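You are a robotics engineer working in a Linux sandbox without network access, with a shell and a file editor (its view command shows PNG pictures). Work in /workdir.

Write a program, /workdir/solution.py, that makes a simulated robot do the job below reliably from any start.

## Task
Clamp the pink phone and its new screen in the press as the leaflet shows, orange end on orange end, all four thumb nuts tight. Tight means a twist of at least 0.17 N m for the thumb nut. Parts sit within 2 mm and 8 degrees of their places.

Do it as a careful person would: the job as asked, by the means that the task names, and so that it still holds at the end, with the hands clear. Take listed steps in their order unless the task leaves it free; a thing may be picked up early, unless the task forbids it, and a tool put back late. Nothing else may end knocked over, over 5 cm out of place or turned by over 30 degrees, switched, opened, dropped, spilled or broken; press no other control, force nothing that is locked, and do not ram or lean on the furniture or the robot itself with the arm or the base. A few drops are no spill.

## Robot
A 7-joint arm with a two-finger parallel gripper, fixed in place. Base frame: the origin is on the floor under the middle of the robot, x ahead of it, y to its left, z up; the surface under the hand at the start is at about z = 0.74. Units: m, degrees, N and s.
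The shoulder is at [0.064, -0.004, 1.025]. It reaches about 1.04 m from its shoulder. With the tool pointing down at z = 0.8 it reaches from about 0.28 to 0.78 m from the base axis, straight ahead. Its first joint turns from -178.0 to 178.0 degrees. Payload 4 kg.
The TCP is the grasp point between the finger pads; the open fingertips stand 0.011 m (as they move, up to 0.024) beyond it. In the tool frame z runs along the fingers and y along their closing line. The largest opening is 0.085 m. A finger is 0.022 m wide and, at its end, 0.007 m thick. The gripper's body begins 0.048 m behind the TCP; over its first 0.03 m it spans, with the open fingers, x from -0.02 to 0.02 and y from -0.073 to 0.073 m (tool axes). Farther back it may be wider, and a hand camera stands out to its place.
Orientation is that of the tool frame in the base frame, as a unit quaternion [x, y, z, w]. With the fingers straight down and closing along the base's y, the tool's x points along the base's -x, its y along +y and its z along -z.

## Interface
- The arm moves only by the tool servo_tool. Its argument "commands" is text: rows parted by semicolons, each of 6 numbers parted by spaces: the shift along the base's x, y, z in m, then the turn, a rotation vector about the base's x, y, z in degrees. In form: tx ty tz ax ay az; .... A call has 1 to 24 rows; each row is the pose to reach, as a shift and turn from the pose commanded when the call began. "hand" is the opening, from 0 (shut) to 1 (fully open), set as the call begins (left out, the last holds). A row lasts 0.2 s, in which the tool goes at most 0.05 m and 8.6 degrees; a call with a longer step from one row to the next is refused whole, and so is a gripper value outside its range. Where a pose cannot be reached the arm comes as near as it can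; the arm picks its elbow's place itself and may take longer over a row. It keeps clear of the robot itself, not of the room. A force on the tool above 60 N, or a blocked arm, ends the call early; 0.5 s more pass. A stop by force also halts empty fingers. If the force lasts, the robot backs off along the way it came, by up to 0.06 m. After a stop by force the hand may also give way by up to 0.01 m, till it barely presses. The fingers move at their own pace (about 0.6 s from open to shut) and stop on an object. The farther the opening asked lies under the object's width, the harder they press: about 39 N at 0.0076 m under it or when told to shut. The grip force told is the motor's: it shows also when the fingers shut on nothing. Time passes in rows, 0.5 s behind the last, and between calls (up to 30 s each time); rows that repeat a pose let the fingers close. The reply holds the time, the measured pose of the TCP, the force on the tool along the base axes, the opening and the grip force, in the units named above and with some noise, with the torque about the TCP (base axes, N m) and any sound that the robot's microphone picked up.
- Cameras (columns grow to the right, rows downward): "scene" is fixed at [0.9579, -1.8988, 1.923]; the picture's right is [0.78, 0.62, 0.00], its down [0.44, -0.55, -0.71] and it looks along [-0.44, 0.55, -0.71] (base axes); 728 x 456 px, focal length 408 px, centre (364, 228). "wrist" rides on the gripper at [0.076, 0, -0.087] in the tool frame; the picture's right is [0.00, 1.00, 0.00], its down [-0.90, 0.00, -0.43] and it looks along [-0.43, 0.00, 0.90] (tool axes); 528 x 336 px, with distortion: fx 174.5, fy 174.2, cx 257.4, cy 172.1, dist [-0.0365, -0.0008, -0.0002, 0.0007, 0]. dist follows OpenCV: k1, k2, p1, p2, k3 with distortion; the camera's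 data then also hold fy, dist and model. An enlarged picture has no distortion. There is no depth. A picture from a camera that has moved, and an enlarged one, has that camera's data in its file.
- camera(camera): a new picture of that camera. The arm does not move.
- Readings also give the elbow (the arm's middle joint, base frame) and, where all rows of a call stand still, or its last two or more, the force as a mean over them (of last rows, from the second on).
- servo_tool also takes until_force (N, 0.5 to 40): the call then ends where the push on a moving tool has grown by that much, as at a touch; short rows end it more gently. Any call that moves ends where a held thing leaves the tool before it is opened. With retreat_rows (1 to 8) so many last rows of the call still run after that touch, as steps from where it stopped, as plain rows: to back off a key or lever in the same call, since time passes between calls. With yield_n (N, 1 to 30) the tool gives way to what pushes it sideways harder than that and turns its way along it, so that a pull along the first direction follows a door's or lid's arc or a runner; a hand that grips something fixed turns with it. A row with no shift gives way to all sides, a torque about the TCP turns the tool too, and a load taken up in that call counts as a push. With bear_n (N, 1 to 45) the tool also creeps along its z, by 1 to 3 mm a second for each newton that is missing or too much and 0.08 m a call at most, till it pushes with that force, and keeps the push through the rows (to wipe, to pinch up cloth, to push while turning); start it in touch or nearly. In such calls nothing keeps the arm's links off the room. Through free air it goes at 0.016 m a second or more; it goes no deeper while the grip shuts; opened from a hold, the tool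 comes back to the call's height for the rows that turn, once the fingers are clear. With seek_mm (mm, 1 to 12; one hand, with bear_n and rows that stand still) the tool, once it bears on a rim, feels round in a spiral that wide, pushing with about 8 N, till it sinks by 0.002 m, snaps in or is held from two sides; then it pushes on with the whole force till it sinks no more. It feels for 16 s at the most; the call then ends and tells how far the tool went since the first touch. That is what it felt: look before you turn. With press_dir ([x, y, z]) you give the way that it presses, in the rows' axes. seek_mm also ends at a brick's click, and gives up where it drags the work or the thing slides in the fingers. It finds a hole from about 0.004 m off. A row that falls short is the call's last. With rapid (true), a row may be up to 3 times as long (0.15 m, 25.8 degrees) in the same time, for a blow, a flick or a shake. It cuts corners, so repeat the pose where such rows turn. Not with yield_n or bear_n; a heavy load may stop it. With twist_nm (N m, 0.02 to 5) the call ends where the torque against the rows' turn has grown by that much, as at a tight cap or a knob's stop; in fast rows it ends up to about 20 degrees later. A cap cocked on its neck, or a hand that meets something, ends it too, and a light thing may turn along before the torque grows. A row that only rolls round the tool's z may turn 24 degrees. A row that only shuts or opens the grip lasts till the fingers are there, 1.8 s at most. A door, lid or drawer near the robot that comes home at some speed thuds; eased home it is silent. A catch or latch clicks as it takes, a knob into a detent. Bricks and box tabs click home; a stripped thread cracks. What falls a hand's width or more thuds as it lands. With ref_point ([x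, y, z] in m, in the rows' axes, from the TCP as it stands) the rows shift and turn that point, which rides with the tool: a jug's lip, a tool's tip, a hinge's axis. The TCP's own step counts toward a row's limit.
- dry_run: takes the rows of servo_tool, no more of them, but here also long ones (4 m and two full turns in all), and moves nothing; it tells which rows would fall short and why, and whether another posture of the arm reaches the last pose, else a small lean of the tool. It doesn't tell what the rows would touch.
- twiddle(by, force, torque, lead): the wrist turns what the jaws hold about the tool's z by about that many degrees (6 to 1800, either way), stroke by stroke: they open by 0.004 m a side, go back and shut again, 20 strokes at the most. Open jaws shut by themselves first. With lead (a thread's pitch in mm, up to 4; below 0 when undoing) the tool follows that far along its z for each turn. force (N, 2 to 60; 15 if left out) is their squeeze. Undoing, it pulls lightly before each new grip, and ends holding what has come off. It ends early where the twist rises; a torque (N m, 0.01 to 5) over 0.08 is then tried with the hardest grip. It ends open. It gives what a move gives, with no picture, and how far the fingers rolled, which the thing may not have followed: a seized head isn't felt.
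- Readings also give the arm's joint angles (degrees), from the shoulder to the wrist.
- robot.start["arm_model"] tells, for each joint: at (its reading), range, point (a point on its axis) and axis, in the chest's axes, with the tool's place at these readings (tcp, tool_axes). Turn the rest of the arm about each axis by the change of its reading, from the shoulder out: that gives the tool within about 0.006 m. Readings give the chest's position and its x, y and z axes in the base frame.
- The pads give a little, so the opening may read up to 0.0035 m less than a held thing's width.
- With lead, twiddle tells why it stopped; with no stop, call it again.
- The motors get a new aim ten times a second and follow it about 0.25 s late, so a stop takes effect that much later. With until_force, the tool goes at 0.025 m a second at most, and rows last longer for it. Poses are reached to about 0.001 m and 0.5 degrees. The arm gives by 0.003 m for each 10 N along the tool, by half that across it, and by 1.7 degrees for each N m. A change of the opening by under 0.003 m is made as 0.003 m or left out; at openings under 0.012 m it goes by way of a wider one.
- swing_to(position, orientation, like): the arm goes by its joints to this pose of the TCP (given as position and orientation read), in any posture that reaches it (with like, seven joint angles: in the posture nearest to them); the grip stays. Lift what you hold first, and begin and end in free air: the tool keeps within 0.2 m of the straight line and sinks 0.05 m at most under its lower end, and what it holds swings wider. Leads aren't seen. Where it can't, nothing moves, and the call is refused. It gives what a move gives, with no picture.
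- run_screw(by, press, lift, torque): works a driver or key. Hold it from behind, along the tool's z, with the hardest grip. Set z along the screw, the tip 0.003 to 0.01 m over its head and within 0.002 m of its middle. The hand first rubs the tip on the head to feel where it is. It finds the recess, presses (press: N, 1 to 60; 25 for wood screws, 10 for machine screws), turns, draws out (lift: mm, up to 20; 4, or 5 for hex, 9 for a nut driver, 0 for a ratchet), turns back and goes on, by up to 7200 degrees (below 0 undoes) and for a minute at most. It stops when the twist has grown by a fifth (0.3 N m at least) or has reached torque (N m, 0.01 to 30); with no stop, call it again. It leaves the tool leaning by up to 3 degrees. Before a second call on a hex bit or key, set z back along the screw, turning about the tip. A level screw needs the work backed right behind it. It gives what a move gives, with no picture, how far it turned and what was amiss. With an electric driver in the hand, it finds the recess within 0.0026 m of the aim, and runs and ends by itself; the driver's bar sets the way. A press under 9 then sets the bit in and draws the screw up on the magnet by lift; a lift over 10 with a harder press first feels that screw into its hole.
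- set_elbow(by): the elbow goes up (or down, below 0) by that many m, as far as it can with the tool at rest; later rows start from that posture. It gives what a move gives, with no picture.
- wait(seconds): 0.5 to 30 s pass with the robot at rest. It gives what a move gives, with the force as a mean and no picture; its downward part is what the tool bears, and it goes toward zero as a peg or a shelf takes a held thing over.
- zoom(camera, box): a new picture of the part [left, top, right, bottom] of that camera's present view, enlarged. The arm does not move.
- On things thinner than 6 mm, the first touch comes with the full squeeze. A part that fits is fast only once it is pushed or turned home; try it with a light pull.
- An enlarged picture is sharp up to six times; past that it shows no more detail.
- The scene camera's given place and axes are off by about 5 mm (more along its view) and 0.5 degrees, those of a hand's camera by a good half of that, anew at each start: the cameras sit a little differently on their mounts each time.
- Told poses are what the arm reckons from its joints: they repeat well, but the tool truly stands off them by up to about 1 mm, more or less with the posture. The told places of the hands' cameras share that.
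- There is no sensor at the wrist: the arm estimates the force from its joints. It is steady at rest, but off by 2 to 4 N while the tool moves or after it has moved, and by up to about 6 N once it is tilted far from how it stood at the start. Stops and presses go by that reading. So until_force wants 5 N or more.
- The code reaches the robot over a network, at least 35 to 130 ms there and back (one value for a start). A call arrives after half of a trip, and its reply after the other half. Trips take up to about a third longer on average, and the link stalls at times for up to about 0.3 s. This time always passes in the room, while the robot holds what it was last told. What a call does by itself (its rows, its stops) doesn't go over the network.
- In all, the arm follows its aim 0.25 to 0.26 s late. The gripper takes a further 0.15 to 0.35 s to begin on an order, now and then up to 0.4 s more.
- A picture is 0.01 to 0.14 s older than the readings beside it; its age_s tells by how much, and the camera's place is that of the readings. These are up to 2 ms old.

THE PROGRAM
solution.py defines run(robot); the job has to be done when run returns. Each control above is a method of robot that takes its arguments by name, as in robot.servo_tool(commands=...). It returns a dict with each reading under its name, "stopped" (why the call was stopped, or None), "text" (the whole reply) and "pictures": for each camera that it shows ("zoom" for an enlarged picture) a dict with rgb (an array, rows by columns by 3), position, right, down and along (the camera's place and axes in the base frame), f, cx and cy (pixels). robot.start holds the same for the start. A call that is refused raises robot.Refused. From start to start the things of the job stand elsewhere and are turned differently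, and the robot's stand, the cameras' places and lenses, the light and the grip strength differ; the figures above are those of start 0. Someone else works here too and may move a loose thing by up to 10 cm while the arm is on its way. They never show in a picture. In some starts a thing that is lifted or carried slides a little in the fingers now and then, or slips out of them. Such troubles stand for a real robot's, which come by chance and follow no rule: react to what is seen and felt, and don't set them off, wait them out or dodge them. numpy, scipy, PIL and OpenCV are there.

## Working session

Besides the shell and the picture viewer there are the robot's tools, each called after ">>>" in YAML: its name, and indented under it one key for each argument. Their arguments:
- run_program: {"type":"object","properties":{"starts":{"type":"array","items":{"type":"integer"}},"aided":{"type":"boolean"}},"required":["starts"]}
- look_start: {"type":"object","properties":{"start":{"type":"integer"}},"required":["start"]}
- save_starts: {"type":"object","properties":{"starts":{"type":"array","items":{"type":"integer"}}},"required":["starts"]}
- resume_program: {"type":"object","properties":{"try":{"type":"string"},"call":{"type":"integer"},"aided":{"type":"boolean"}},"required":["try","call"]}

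Start 0 reads:
time_s: 0.0
position: [0.3864, 0.3431, 0.9855]
orientation: [0.0, 1.0, 0.0, 0.0]
contact_force: [0.0, 0.0, 0.0]
ft_torque: [0.0, 0.0, 0.0]
grip_width: 0.0851
gripper_force: 0.0
joint angles: [41.3, 25.6, -7.5, 85.2, 3.5, 69.5, 130.7]
elbow: [0.1989, 0.1152, 1.4049]
chest position: [-0.0001, 0.0, 1.0247]
chest axes: [[1.0, 0.0, 0.0], [0.0, 1.0, 0.0], [0.0, 0.0, 1.0]]
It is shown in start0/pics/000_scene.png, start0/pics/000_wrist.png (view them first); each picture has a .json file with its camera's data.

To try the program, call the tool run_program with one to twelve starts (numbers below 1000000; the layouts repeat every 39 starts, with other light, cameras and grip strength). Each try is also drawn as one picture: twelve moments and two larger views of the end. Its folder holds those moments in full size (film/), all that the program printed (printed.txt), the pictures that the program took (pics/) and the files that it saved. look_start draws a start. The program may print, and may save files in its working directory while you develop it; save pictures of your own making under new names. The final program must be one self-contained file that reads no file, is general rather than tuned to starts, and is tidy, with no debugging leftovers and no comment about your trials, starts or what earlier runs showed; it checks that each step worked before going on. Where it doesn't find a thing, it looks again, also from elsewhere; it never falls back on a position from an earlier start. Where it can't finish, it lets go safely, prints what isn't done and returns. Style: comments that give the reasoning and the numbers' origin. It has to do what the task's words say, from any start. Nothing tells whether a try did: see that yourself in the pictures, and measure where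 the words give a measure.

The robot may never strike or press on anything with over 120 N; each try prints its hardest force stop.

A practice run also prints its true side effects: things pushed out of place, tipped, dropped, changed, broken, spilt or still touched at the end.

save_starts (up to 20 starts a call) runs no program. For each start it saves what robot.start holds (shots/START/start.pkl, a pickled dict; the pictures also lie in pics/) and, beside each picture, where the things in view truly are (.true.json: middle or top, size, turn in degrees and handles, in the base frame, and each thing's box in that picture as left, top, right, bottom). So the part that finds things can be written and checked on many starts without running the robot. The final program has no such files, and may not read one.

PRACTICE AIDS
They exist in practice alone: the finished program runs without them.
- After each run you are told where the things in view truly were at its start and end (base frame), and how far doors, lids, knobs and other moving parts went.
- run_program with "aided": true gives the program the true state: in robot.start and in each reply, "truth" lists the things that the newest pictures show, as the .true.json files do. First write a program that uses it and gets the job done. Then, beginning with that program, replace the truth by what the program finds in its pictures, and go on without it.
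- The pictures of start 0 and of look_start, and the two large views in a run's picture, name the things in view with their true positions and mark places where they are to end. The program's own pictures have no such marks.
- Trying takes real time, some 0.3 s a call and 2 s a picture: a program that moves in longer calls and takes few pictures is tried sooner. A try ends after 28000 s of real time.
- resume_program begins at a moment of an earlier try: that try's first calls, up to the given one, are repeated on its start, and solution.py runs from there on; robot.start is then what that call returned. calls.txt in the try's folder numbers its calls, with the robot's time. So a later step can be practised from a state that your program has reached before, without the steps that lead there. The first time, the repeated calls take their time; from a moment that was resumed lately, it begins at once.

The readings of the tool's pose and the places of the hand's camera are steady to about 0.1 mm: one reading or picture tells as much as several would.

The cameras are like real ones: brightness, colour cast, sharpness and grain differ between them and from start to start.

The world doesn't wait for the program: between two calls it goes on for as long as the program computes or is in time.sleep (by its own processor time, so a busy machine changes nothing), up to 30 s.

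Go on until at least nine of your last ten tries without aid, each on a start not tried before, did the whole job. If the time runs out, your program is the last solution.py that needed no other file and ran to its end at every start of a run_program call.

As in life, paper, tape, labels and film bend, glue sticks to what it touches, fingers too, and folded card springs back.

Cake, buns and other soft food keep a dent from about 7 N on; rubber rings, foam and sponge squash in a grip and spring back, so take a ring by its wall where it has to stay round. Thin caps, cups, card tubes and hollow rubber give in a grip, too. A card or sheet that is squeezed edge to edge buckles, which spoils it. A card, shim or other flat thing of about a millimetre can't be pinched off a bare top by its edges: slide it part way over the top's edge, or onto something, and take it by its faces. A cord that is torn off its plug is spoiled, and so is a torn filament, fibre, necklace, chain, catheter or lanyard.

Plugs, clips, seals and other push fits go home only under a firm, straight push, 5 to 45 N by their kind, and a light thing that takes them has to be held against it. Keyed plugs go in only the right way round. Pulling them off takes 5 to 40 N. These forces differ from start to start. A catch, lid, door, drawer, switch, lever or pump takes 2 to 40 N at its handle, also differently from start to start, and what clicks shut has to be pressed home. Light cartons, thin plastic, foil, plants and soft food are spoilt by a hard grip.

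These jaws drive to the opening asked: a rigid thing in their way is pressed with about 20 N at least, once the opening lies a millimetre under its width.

```bash
cd /workdir; ls -laR . | head -50; cat start0/pics/*.json; nproc; free -g; python3 -c "import cv2, scipy, numpy; print(cv2.__version__, scipy.__version__, numpy.__version__)"
```

```text
.:
total 16
drwxr-xr-x  4 agent agent 4096 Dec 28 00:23 .
drwxr-xr-x 22 root  root  4096 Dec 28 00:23 ..
drwxr-xr-x  2 agent agent 4096 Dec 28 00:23 pics
drwxr-xr-x  3 agent agent 4096 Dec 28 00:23 start0

./pics:
total 8
drwxr-xr-x 2 agent agent 4096 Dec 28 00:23 .
drwxr-xr-x 4 agent agent 4096 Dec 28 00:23 ..

./start0:
total 12
drwxr-xr-x 3 agent agent 4096 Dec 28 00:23 .
drwxr-xr-x 4 agent agent 4096 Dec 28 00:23 ..
drwxr-xr-x 2 agent agent 4096 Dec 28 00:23 pics

./start0/pics:
total 768
drwxr-xr-x 2 agent agent   4096 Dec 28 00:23 .
drwxr-xr-x 3 agent agent   4096 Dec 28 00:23 ..
-rw-r--r-- 1 agent agent    197 Jan  1  1970 000_scene.json
-rw-r--r-- 1 agent agent 509487 Jan  1  1970 000_scene.png
-rw-r--r-- 1 agent agent    270 Jan  1  1970 000_wrist.json
-rw-r--r-- 1 agent agent 255816 Jan  1  1970 000_wrist.png
{"position": [0.9579, -1.8988, 1.923], "right": [0.7821, 0.6232, 0.0], "down": [0.4397, -0.5518, -0.7086], "along": [-0.4416, 0.5542, -0.7056], "f": 407.8, "cx": 364.0, "cy": 228.0, "age_s": 0.075}{"position": [0.31, 0.3438, 1.0727], "right": [0.0003, 1.0, -0.002], "down": [0.903, 0.0006, 0.4298], "along": [0.4298, -0.002, -0.903], "f": 174.5, "cx": 257.4, "cy": 172.1, "fy": 174.2, "dist": [-0.0365, -0.0008, -0.0002, 0.0007, 0], "model": "radial", "age_s": 0.031}2
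               total        used        free      shared  buff/cache   available
Mem:               3           0           3           0           0           3
Swap:              0           0           0
4.12.0 1.16.1 2.3.5
```

View /workdir/start0/pics/000_scene.png

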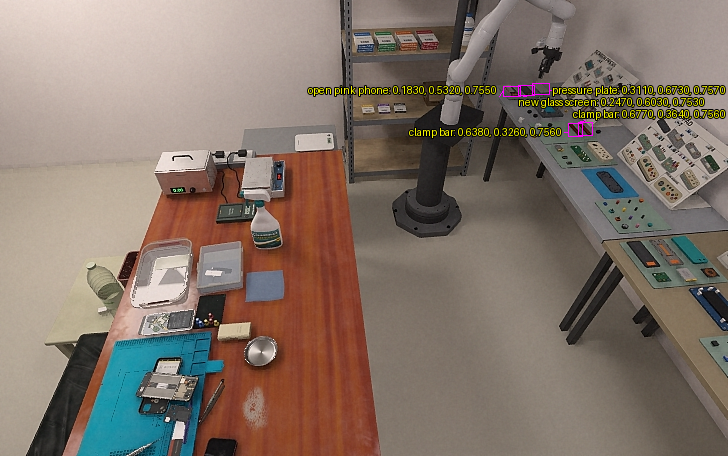

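View /workdir/start0/pics/000_wrist.png

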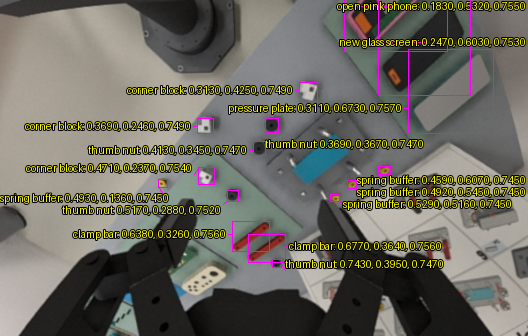

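>>> save_starts:
  starts: [0,1,2,3,4,5,6,7,8,9,10,11,12,13,14,15,16,17,18,19]

```text
shots/0: start.pkl, pics/000_scene.true.json, pics/000_wrist.true.json
shots/1: start.pkl, pics/000_scene.true.json, pics/000_wrist.true.json
shots/2: start.pkl, pics/000_scene.true.json, pics/000_wrist.true.json
shots/3: start.pkl, pics/000_scene.true.json, pics/000_wrist.true.json
shots/4: start.pkl, pics/000_scene.true.json, pics/000_wrist.true.json
shots/5: start.pkl, pics/000_scene.true.json, pics/000_wrist.true.json
shots/6: start.pkl, pics/000_scene.true.json, pics/000_wrist.true.json
shots/7: start.pkl, pics/000_scene.true.json, pics/000_wrist.true.json
shots/8: start.pkl, pics/000_scene.true.json, pics/000_wrist.true.json
shots/9: start.pkl, pics/000_scene.true.json, pics/000_wrist.true.json
shots/10: start.pkl, pics/000_scene.true.json, pics/000_wrist.true.json
shots/11: start.pkl, pics/000_scene.true.json, pics/000_wrist.true.json
shots/12: start.pkl, pics/000_scene.true.json, pics/000_wrist.true.json
shots/13: start.pkl, pics/000_scene.true.json, pics/000_wrist.true.json
shots/14: start.pkl, pics/000_scene.true.json, pics/000_wrist.true.json
shots/15: start.pkl, pics/000_scene.true.json, pics/000_wrist.true.json
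shots/16: start.pkl, pics/000_scene.true.json, pics/000_wrist.true.json
shots/17: start.pkl, pics/000_scene.true.json, pics/000_wrist.true.json
shots/18: start.pkl, pics/000_scene.true.json, pics/000_wrist.true.json
shots/19: start.pkl, pics/000_scene.true.json, pics/000_wrist.true.json
```

>>> look_start:
  start: 1

```text
time_s: 0.0
position: [0.4548, -0.0671, 1.0806]
orientation: [0.0, 1.0, 0.0, 0.0]
contact_force: [0.0, 0.0, 0.0]
ft_torque: [0.0, 0.0, 0.0]
grip_width: 0.0853
gripper_force: 0.1
joint angles: [9.3, 12.5, 24.6, 86.8, -5.3, 81.9, -164.5]
elbow: [0.1531, 0.0092, 1.4348]
chest position: [-0.0001, -0.0001, 1.0248]
chest axes: [[1.0, 0.0004, 0.0], [-0.0004, 1.0, 0.0], [0.0, 0.0, 1.0]]
pictures: runs/002_start1/pics/000_scene.png, runs/002_start1/pics/000_wrist.png
```

```bash
cd /workdir; cat shots/0/pics/000_wrist.true.json; echo; cat shots/0/pics/000_scene.true.json; echo; python3 -c "
import pickle
d=pickle.load(open('shots/0/start.pkl','rb'))
for k,v in d.items():
    if k=='pictures':
        for c,p in v.items(): print(c,{a:(b.shape if a=='rgb' else b) for a,b in p.items()})
    else: print(k,v)
"; ls shots/0/pics
```

```text
{"time_s": 0.0, "things": [{"name": "corner block", "centre": [0.369, 0.246, 0.749], "size": [0.023, 0.023, 0.019], "yaw": -1.0, "tilt": 0, "foot_top_z": [0.74, 0.759], "box": [197, 118, 213, 133]}, {"name": "corner block", "centre": [0.471, 0.237, 0.754], "size": [0.023, 0.023, 0.019], "yaw": 59.0, "tilt": 0, "foot_top_z": [0.745, 0.764], "box": [198, 167, 214, 184]}, {"name": "corner block", "centre": [0.313, 0.425, 0.749], "size": [0.023, 0.023, 0.019], "yaw": 78.0, "tilt": 0, "foot_top_z": [0.74, 0.759], "box": [299, 82, 317, 101]}, {"name": "open pink phone", "centre": [0.183, 0.532, 0.755], "size": [0.124, 0.058, 0.007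], "yaw": -42.0, "tilt": 0, "foot_top_z": [0.752, 0.759], "box": [344, -39, 447, 51]}, {"name": "new glass screen", "centre": [0.247, 0.603, 0.753], "size": [0.124, 0.058, 0.003], "yaw": -42.0, "tilt": 0, "foot_top_z": [0.752, 0.755], "box": [378, -4, 470, 95]}, {"name": "pressure plate", "centre": [0.311, 0.673, 0.757], "size": [0.124, 0.058, 0.01], "yaw": -42.0, "tilt": 0, "foot_top_z": [0.752, 0.762], "box": [408, 49, 493, 133]}, {"name": "clamp bar", "centre": [0.638, 0.326, 0.756], "size": [0.116, 0.018, 0.008], "yaw": -45.0, "tilt": 0, "foot_top_z": [0.752, 0.76], "box": [232, 221, 269, 251]}, {"name": "clamp bar", "centre": [0.677, 0.364, 0.756], "size": [0.116, 0.018, 0.008], "yaw": -45.0, "tilt": 0, "foot_top_z": [0.752, 0.76], "box": [248, 234, 285, 262]}, {"name": "spring buffer", "centre": [0.459, 0.607, 0.745], "size": [0.016, 0.016, 0.01], "yaw": -111.0, "tilt": 0, "foot_top_z": [0.74, 0.75], "box": [378, 166, 390, 174]}, {"name": "spring buffer", "centre": [0.492, 0.545, 0.745], "size": [0.016, 0.016, 0.01], "yaw": -46.0, "tilt": 0, "foot_top_z": [0.74, 0.75], "box": [347, 180, 356, 188]}, {"name": "spring buffer", "centre": [0.493, 0.136, 0.745], "size": [0.016, 0.016, 0.01], "yaw": 149.0, "tilt": 0, "foot_top_z": [0.74, 0.75], "box": [158, 179, 167, 187]}, {"name": "spring buffer", "centre": [0.529, 0.516, 0.745], "size": [0.016, 0.016, 0.01], "yaw": -103.0, "tilt": 0, "foot_top_z": [0.74, 0.75], "box": [330, 194, 339, 201]}, {"name": "thumb nut", "centre": [0.369, 0.367, 0.747], "size": [0.024, 0.024, 0.014], "yaw": 30.0, "tilt": 0, "foot_top_z": [0.74, 0.754], "box": [265, 118, 278, 132]}, {"name": "thumb nut", "centre": [0.517, 0.288, 0.752], "size": [0.024, 0.024, 0.014], "yaw": -63.0, "tilt": 0, "foot_top_z": [0.745, 0.759], "box": [227, 190, 238, 201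]}, {"name": "thumb nut", "centre": [0.413, 0.345, 0.747], "size": [0.024, 0.024, 0.014], "yaw": -140.0, "tilt": 0, "foot_top_z": [0.74, 0.754], "box": [253, 141, 265, 155]}, {"name": "thumb nut", "centre": [0.743, 0.395, 0.747], "size": [0.024, 0.024, 0.014], "yaw": 108.0, "tilt": 0, "foot_top_z": [0.74, 0.754], "box": [272, 259, 281, 267]}]}
{"time_s": 0.0, "things": [{"name": "corner block", "centre": [0.369, 0.246, 0.749], "size": [0.023, 0.023, 0.019], "yaw": -1.0, "tilt": 0, "foot_top_z": [0.74, 0.759]}, {"name": "corner block", "centre": [0.471, 0.237, 0.754], "size": [0.023, 0.023, 0.019], "yaw": 59.0, "tilt": 0, "foot_top_z": [0.745, 0.764]}, {"name": "corner block", "centre": [0.313, 0.425, 0.749], "size": [0.023, 0.023, 0.019], "yaw": 78.0, "tilt": 0, "foot_top_z": [0.74, 0.759]}, {"name": "open pink phone", "centre": [0.183, 0.532, 0.755], "size": [0.124, 0.058, 0.007], "yaw": -42.0, "tilt": 0, "foot_top_z": [0.752, 0.759], "box": [503, 86, 520, 96]}, {"name": "new glass screen", "centre": [0.247, 0.603, 0.753], "size": [0.124, 0.058, 0.003], "yaw": -42.0, "tilt": 0, "foot_top_z": [0.752, 0.755], "box": [518, 85, 534, 95]}, {"name": "pressure plate", "centre": [0.311, 0.673, 0.757], "size": [0.124, 0.058, 0.01], "yaw": -42.0, "tilt": 0, "foot_top_z": [0.752, 0.762], "box": [532, 83, 549, 94]}, {"name": "clamp bar", "centre": [0.638, 0.326, 0.756], "size": [0.116, 0.018, 0.008], "yaw": -45.0, "tilt": 0, "foot_top_z": [0.752, 0.76], "box": [568, 123, 582, 136]}, {"name": "clamp bar", "centre": [0.677, 0.364, 0.756], "size": [0.116, 0.018, 0.008], "yaw": -45.0, "tilt": 0, "foot_top_z": [0.752, 0.76], "box": [578, 122, 592, 135]}, {"name": "spring buffer", "centre": [0.459, 0.607, 0.745], "size": [0.016, 0.016, 0.01], "yaw": -111.0, "tilt": 0, "foot_top_z": [0.74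, 0.75]}, {"name": "spring buffer", "centre": [0.492, 0.545, 0.745], "size": [0.016, 0.016, 0.01], "yaw": -46.0, "tilt": 0, "foot_top_z": [0.74, 0.75]}, {"name": "spring buffer", "centre": [0.493, 0.136, 0.745], "size": [0.016, 0.016, 0.01], "yaw": 149.0, "tilt": 0, "foot_top_z": [0.74, 0.75]}, {"name": "spring buffer", "centre": [0.529, 0.516, 0.745], "size": [0.016, 0.016, 0.01], "yaw": -103.0, "tilt": 0, "foot_top_z": [0.74, 0.75]}, {"name": "thumb nut", "centre": [0.369, 0.367, 0.747], "size": [0.024, 0.024, 0.014], "yaw": 30.0, "tilt": 0, "foot_top_z": [0.74, 0.754]}, {"name": "thumb nut", "centre": [0.517, 0.288, 0.752], "size": [0.024, 0.024, 0.014], "yaw": -63.0, "tilt": 0, "foot_top_z": [0.745, 0.759]}, {"name": "thumb nut", "centre": [0.413, 0.345, 0.747], "size": [0.024, 0.024, 0.014], "yaw": -140.0, "tilt": 0, "foot_top_z": [0.74, 0.754]}, {"name": "thumb nut", "centre": [0.743, 0.395, 0.747], "size": [0.024, 0.024, 0.014], "yaw": 108.0, "tilt": 0, "foot_top_z": [0.74, 0.754]}]}
stopped None
text time_s: 0.0
position: [0.3864, 0.3431, 0.9855]
orientation: [0.0, 1.0, 0.0, 0.0]
contact_force: [0.0, 0.0, 0.0]
ft_torque: [0.0, 0.0, 0.0]
grip_width: 0.0851
gripper_force: 0.0
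joint angles: [41.3, 25.6, -7.5, 85.2, 3.5, 69.5, 130.7]
elbow: [0.1989, 0.1152, 1.4049]
chest position: [-0.0001, 0.0, 1.0247]
chest axes: [[1.0, 0.0, 0.0], [0.0, 1.0, 0.0], [0.0, 0.0, 1.0]]
time_s 0.0
position [0.3864, 0.3431, 0.9855]
orientation [0.0, 1.0, 0.0, 0.0]
contact_force [0.0, 0.0, 0.0]
ft_torque [0.0, 0.0, 0.0]
grip_width 0.0851
gripper_force 0.0
joint angles [41.3, 25.6, -7.5, 85.2, 3.5, 69.5, 130.7]
elbow [0.1989, 0.1152, 1.4049]
chest position [-0.0001, 0.0, 1.0247]
chest axes [[1.0, 0.0, 0.0], [0.0, 1.0, 0.0], [0.0, 0.0, 1.0]]
scene {'position': array([ 0.9579, -1.8988,  1.923 ]), 'right': array([0.7821, 0.6232, 0.    ]), 'down': array([ 0.4397, -0.5518, -0.7086]), 'along': array([-0.4416,  0.5542, -0.7056]), 'f': 407.8, 'cx': 364.0, 'cy': 228.0, 'age_s': 0.075, 'rgb': (456, 728, 3)}
wrist {'position': array([0.31  , 0.3438, 1.0727]), 'right': array([ 3.e-04,  1.e+00, -2.e-03]), 'down': array([9.030e-01, 6.000e-04, 4.298e-01]), 'along': array([ 0.4298, -0.002 , -0.903 ]), 'f': 174.5, 'cx': 257.4, 'cy': 172.1, 'fy': 174.2, 'dist': array([-0.0365, -0.0008, -0.0002,  0.0007,  0.    ]), 'model': 'radial', 'age_s': 0.031, 'rgb': (336, 528, 3)}
arm_model {'at': [41.33, 25.56, -7.51, 85.16, 3.46, 69.49, 130.67], 'range': [[-175.0, 175.0], [-126.0, 126.0], [-175.0, 175.0], [2.0, 145.0], [-175.0, 175.0], [-117.0, 117.0], [-175.0, 175.0]], 'point': [[0.06, 0.0, -0.1284], [0.0635, -0.004, 0.0], [0.1359, 0.0511, 0.1898], [0.1993, 0.1153, 0.38], [0.3218, 0.2676, 0.3073], [0.3864, 0.343, 0.2703], [0.3863, 0.3431, 0.1028]], 'axis': [[0.0, 0.0, 1.0], [-0.6604, 0.7509, 0.0], [-0.3239, -0.2849, -0.9022], [-0.7433, 0.6666, 0.0564], [-0.6106, -0.7104, 0.3501], [-0.7584, 0.6518, -0.0002], [-0.0003, -0.0001, 1.0]], 'slides': [False, False, False, False, False, False, False],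 'tcp': [0.3863, 0.3431, -0.0392], 'tool_axes': [[-1.0, 0.0001, -0.0003], [0.0001, 1.0, 0.0001], [0.0003, 0.0001, -1.0]]}
000_scene.json
000_scene.png
000_scene.true.json
000_wrist.json
000_wrist.png
000_wrist.true.json
```

View /workdir/runs/002_start1/pics/000_wrist.png

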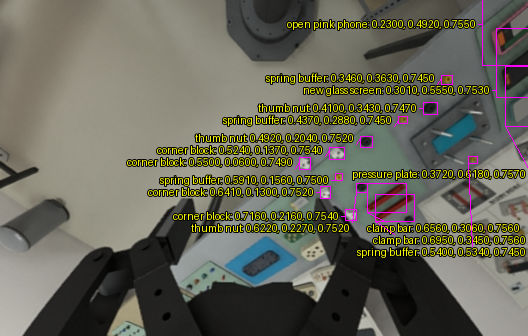

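View /workdir/runs/002_start1/pics/000_scene.png

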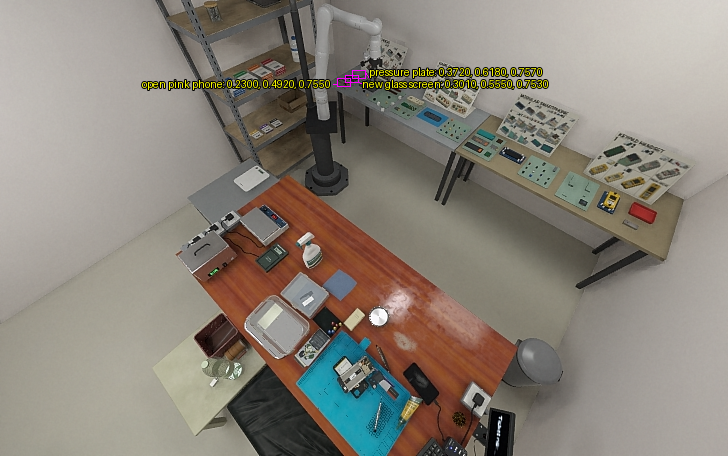

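>>> save_starts:
  starts: [20,21,22,23,24,25,26,27,28,29,30,31,32,33,34,35,36,37,38]

```text
shots/20: start.pkl, pics/000_scene.true.json, pics/000_wrist.true.json
shots/21: start.pkl, pics/000_scene.true.json, pics/000_wrist.true.json
shots/22: start.pkl, pics/000_scene.true.json, pics/000_wrist.true.json
shots/23: start.pkl, pics/000_scene.true.json, pics/000_wrist.true.json
shots/24: start.pkl, pics/000_scene.true.json, pics/000_wrist.true.json
shots/25: start.pkl, pics/000_scene.true.json, pics/000_wrist.true.json
shots/26: start.pkl, pics/000_scene.true.json, pics/000_wrist.true.json
shots/27: start.pkl, pics/000_scene.true.json, pics/000_wrist.true.json
shots/28: start.pkl, pics/000_scene.true.json, pics/000_wrist.true.json
shots/29: start.pkl, pics/000_scene.true.json, pics/000_wrist.true.json
shots/30: start.pkl, pics/000_scene.true.json, pics/000_wrist.true.json
shots/31: start.pkl, pics/000_scene.true.json, pics/000_wrist.true.json
shots/32: start.pkl, pics/000_scene.true.json, pics/000_wrist.true.json
shots/33: start.pkl, pics/000_scene.true.json, pics/000_wrist.true.json
shots/34: start.pkl, pics/000_scene.true.json, pics/000_wrist.true.json
shots/35: start.pkl, pics/000_scene.true.json, pics/000_wrist.true.json
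shots/36: start.pkl, pics/000_scene.true.json, pics/000_wrist.true.json
shots/37: start.pkl, pics/000_scene.true.json, pics/000_wrist.true.json
shots/38: start.pkl, pics/000_scene.true.json, pics/000_wrist.true.json
```

```bash
cd /workdir; mkdir -p tools out; cat > tools/mont.py <<'E'
import pickle,cv2,numpy as np,json
for k,rng in enumerate([range(0,12),range(12,24),range(24,39)]):
    ims=[]
    for s in rng:
        d=pickle.load(open(f'shots/{s}/start.pkl','rb'))
        im=d['pictures']['wrist']['rgb'][:,:,::-1].copy()
        print(s,im.shape,d['position'],d['orientation'],d['joint angles'],d['pictures']['wrist']['f'],d['pictures']['wrist'].get('dist'), d['pictures']['scene']['position'])
        im=cv2.resize(im,(528,336))
        cv2.putText(im,str(s),(5,25),0,1,(0,0,255),2)
        ims.append(im)
    while len(ims)%3: ims.append(ims[0]*0)
    cv2.imwrite(f'out/m{k}.png',np.vstack([np.hstack(ims[i:i+3]) for i in range(0,len(ims),3)]))
E
python3 tools/mont.py
```

```text
0 (336, 528, 3) [0.3864, 0.3431, 0.9855] [0.0, 1.0, 0.0, 0.0] [41.3, 25.6, -7.5, 85.2, 3.5, 69.5, 130.7] 174.5 [-0.0365 -0.0008 -0.0002  0.0007  0.    ] [ 0.9579 -1.8988  1.923 ]
1 (336, 528, 3) [0.4548, -0.0671, 1.0806] [0.0, 1.0, 0.0, 0.0] [9.3, 12.5, 24.6, 86.8, -5.3, 81.9, -164.5] 174.5 [-0.0365 -0.0008 -0.0002  0.0007  0.    ] [ 0.2703 -1.968   2.1026]
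2 (336, 528, 3) [0.2854, 0.3605, 1.0595] [0.0, 1.0, 0.0, 0.0] [57.1, 16.1, -1.0, 84.9, 0.3, 79.0, 121.9] 174.5 [-0.0365 -0.0008 -0.0002  0.0007  0.    ] [ 0.8278 -2.3899  2.0384]
3 (336, 528, 3) [0.1868, 0.3982, 1.0573] [0.0, 1.0, 0.001, 0.001] [72.2, 15.1, 0.0, 86.7, 0.0, 78.2, 107.8] 174.5 [-0.0365 -0.0008 -0.0002  0.0007  0.    ] [ 0.2634 -2.3522  2.1241]
4 (336, 528, 3) [-0.0059, 0.3764, 1.0727] [-0.001, 1.0, 0.001, 0.001] [93.2, 10.2, -8.0, 90.3, 1.5, 79.5, 78.7] 174.5 [-0.0365 -0.0008 -0.0002  0.0007  0.    ] [ 0.3809 -1.6886  2.2579]
5 (336, 528, 3) [0.4523, 0.0826, 1.0704] [-0.001, 1.0, 0.0, 0.0] [-32.4, 24.2, -65.9, 86.2, 22.1, 83.8, 146.1] 174.5 [-0.0365 -0.0008 -0.0002  0.0007  0.    ] [ 0.7967 -1.873   2.1438]
6 (336, 528, 3) [0.5426, -0.126, 0.9898] [-0.001, 1.0, 0.0, 0.0] [10.5, 32.1, 42.7, 80.6, -21.8, 75.8, -146.8] 174.5 [-0.0365 -0.0008 -0.0002  0.0007  0.    ] [ 1.0927 -1.6569  2.1762]
7 (336, 528, 3) [0.4598, 0.0067, 1.0422] [0.0, 1.0, 0.0, 0.0] [-47.3, 46.4, -97.4, 90.4, 46.2, 95.0, 131.9] 174.5 [-0.0365 -0.0008 -0.0002  0.0007  0.    ] [ 0.334  -2.8521  2.1309]
8 (336, 528, 3) [0.4184, -0.0535, 1.0898] [-0.001, 1.0, -0.001, 0.001] [-133.6, -37.7, -75.8, 89.6, -36.9, 98.9, -125.4] 174.5 [-0.0365 -0.0008 -0.0002  0.0007  0.    ] [ 0.7024 -2.1351  1.8897]
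9 (336, 528, 3) [0.3224, 0.374, 1.0386] [0.0, 1.0, 0.001, 0.0] [54.4, 20.9, -0.5, 81.9, 0.2, 77.1, 125.1] 174.5 [-0.0365 -0.0008 -0.0002  0.0007  0.    ] [ 0.777  -1.8671  2.0608]
10 (336, 528, 3) [0.2003, 0.4641, 1.0092] [0.0, 1.0, 0.0, 0.0] [73.4, 25.6, 0.5, 80.1, -0.2, 74.2, 107.1] 174.5 [-0.0365 -0.0008 -0.0002  0.0007  0.    ] [-0.5869 -1.8802  1.8717]
11 (336, 528, 3) [0.4928, 0.0276, 1.0008] [0.0, 1.0, 0.0, 0.002] [-40.6, 50.3, -91.5, 90.0, 50.4, 91.1, 129.7] 174.5 [-0.0365 -0.0008 -0.0002  0.0007  0.    ] [ 0.6346 -2.1982  1.8709]
12 (336, 528, 3) [0.4454, 0.312, 1.0466] [-0.001, 1.0, 0.0, 0.0] [36.1, 26.2, -4.4, 72.4, 2.0, 81.4, 139.7] 174.5 [-0.0365 -0.0008 -0.0002  0.0007  0.    ] [ 1.2471 -1.6421  2.0974]
13 (336, 528, 3) [0.1014, 0.4478, 1.0149] [-0.001, 1.0, -0.001, 0.0] [81.9, 21.0, -3.8, 86.3, 1.4, 72.7, 94.2] 174.5 [-0.0365 -0.0008 -0.0002  0.0007  0.    ] [ 0.6236 -2.1039  1.8842]
14 (336, 528, 3) [0.4985, -0.0901, 1.0124] [-0.001, 1.0, -0.001, 0.001] [19.3, 24.4, 46.2, 88.5, -17.9, 74.7, -150.8] 174.5 [-0.0365 -0.0008 -0.0002  0.0007  0.    ] [ 0.4359 -1.8126  2.3169]
15 (336, 528, 3) [0.1081, 0.3599, 1.089] [0.0, 1.0, 0.0, 0.0] [81.8, 7.1, -0.4, 90.9, 0.0, 82.0, 97.8] 174.5 [-0.0365 -0.0008 -0.0002  0.0007  0.    ] [ 0.683  -2.3316  2.1761]
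16 (336, 528, 3) [0.4482, 0.1021, 1.0825] [-0.001, 1.0, 0.0, 0.0] [-30.1, 24.6, -67.8, 84.2, 22.7, 86.3, 142.8] 174.5 [-0.0365 -0.0008 -0.0002  0.0007  0.    ] [ 1.0435 -2.0748  1.8049]
17 (336, 528, 3) [0.4453, 0.1146, 1.0658] [0.0, 1.0, 0.0, 0.0] [-27.4, 24.3, -65.3, 86.7, 22.1, 83.1, 141.4] 174.5 [-0.0365 -0.0008 -0.0002  0.0007  0.    ] [ 1.2812 -1.8246  1.7968]
18 (336, 528, 3) [0.2906, 0.3564, 1.0653] [-0.001, 1.0, 0.0, 0.0] [56.0, 15.9, -1.2, 84.1, 0.3, 80.0, 122.9] 174.5 [-0.0365 -0.0008 -0.0002  0.0007  0.    ] [ 1.1748 -1.5884  2.1944]
19 (336, 528, 3) [0.2025, 0.4127, 1.087] [0.0, 1.0, 0.0, 0.0] [70.4, 17.1, -0.6, 78.4, 0.2, 84.4, 109.0] 174.5 [-0.0365 -0.0008 -0.0002  0.0007  0.    ] [-0.6351 -1.5149  2.2484]
20 (336, 528, 3) [0.1987, 0.4146, 0.9927] [0.0, 1.0, 0.0, -0.001] [70.3, 20.3, -1.3, 91.6, 0.4, 68.1, 108.3] 174.5 [-0.0365 -0.0008 -0.0002  0.0007  0.    ] [ 1.1423 -1.9114  1.8005]
21 (336, 528, 3) [0.4684, 0.2705, 0.9878] [-0.001, 1.0, 0.0, 0.0] [20.8, 28.9, -20.3, 81.1, 10.1, 71.8, 138.2] 174.5 [-0.0365 -0.0008 -0.0002  0.0007  0.    ] [ 0.3989 -1.9662  2.1702]
22 (336, 528, 3) [0.4729, 0.2676, 1.0302] [0.002, 1.0, 0.0, 0.0] [22.8, 27.1, -16.3, 75.2, 7.6, 78.8, 140.9] 174.5 [-0.0365 -0.0008 -0.0002  0.0007  0.    ] [ 0.4058 -2.1698  1.9215]
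23 (336, 528, 3) [0.4605, -0.0076, 1.0182] [0.001, 1.0, 0.001, 0.001] [125.1, -43.1, 86.1, 96.9, 43.1, 87.5, 137.2] 174.5 [-0.0365 -0.0008 -0.0002  0.0007  0.    ] [ 1.0343 -2.2602  2.1696]
24 (336, 528, 3) [0.4505, -0.0889, 1.0712] [0.0, 1.0, 0.0, -0.001] [1.7, 12.5, 18.9, 88.0, -4.1, 80.2, -162.6] 174.5 [-0.0365 -0.0008 -0.0002  0.0007  0.    ] [ 1.1109 -1.8113  1.992 ]
25 (336, 528, 3) [0.1574, 0.4322, 1.0286] [0.0, 1.0, 0.0, 0.0] [77.0, 19.4, -0.2, 86.0, 0.0, 74.6, 102.8] 174.5 [-0.0365 -0.0008 -0.0002  0.0007  0.    ] [ 0.8011 -2.1565  1.7922]
26 (336, 528, 3) [0.504, 0.1764, 1.031] [0.002, 1.0, 0.001, 0.0] [-0.1, 28.1, -35.4, 77.8, 16.0, 79.1, 144.7] 174.5 [-0.0365 -0.0008 -0.0002  0.0007  0.    ] [ 0.7617 -1.6864  2.3329]
27 (336, 528, 3) [0.0771, 0.3681, 1.0886] [0.0, 1.0, 0.001, 0.0] [87.1, 7.8, 0.1, 90.2, -0.1, 82.0, 92.9] 174.5 [-0.0365 -0.0008 -0.0002  0.0007  0.    ] [ 0.4931 -1.8896  2.2179]
28 (336, 528, 3) [0.5295, -0.122, 1.014] [-0.001, 1.0, 0.0, -0.001] [11.8, 29.2, 43.5, 80.5, -20.0, 78.2, -147.9] 174.5 [-0.0365 -0.0008 -0.0002  0.0007  0.    ] [ 1.2746 -1.8702  1.8631]
29 (336, 528, 3) [0.4761, 0.2623, 1.0269] [-0.001, 1.0, 0.0, 0.0] [22.2, 27.1, -16.2, 75.8, 7.4, 78.1, 141.9] 174.5 [-0.0365 -0.0008 -0.0002  0.0007  0.    ] [ 0.8565 -1.7965  2.2072]
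30 (336, 528, 3) [0.5358, -0.0925, 1.0001] [0.0, 1.0, 0.0, 0.001] [14.3, 29.2, 41.2, 82.4, -19.4, 75.5, -151.9] 174.5 [-0.0365 -0.0008 -0.0002  0.0007  0.    ] [-1.0809 -0.5875  2.0832]
31 (336, 528, 3) [0.219, 0.4042, 1.0476] [0.0, 1.0, 0.0, 0.0] [68.2, 17.6, -0.1, 85.0, 0.0, 77.4, 111.6] 174.5 [-0.0365 -0.0008 -0.0002  0.0007  0.    ] [ 0.7832 -2.3074  2.0766]
32 (336, 528, 3) [0.4705, 0.2718, 1.0187] [0.0, 1.0, 0.0, 0.0] [23.5, 27.4, -16.0, 76.8, 7.5, 76.8, 140.5] 174.5 [-0.0365 -0.0008 -0.0002  0.0007  0.    ] [ 1.1369 -1.8001  1.9601]
33 (336, 528, 3) [-0.07, 0.4546, 1.0231] [0.0, 1.0, 0.0, 0.0] [94.0, 24.9, -18.3, 80.3, 7.8, 76.0, 67.4] 174.5 [-0.0365 -0.0008 -0.0002  0.0007  0.    ] [ 0.7598 -1.5891  2.1218]
34 (336, 528, 3) [0.2569, 0.381, 1.0767] [0.0, 1.0, 0.0, 0.0] [59.5, 16.4, -4.0, 81.5, 1.1, 82.2, 116.5] 174.5 [-0.0365 -0.0008 -0.0002  0.0007  0.    ] [ 0.4538 -2.0155  2.1419]
35 (336, 528, 3) [0.1765, 0.4247, 1.0284] [0.0, 1.0, 0.0, 0.0] [72.7, 19.2, -2.5, 86.5, 0.9, 74.4, 104.7] 174.5 [-0.0365 -0.0008 -0.0002  0.0007  0.    ] [ 1.0503 -2.0332  1.8385]
36 (336, 528, 3) [0.4174, 0.194, 1.0784] [0.0, 1.0, 0.001, 0.001] [3.6, 15.9, -33.2, 84.6, 8.7, 81.9, 143.0] 174.5 [-0.0365 -0.0008 -0.0002  0.0007  0.    ] [ 0.9056 -1.9545  2.0896]
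37 (336, 528, 3) [0.1471, 0.4355, 1.0278] [0.0, 1.0, 0.0, 0.0] [78.2, 19.6, -0.4, 85.9, 0.1, 74.5, 101.4] 174.5 [-0.0365 -0.0008 -0.0002  0.0007  0.    ] [ 0.2395 -2.3742  2.1409]
38 (336, 528, 3) [0.1901, 0.4192, 1.0598] [-0.001, 1.0, -0.001, 0.0] [72.7, 18.0, 0.3, 82.3, -0.1, 79.8, 107.6] 174.5 [-0.0365 -0.0008 -0.0002  0.0007  0.    ] [ 0.7361 -1.9801  2.022 ]
```

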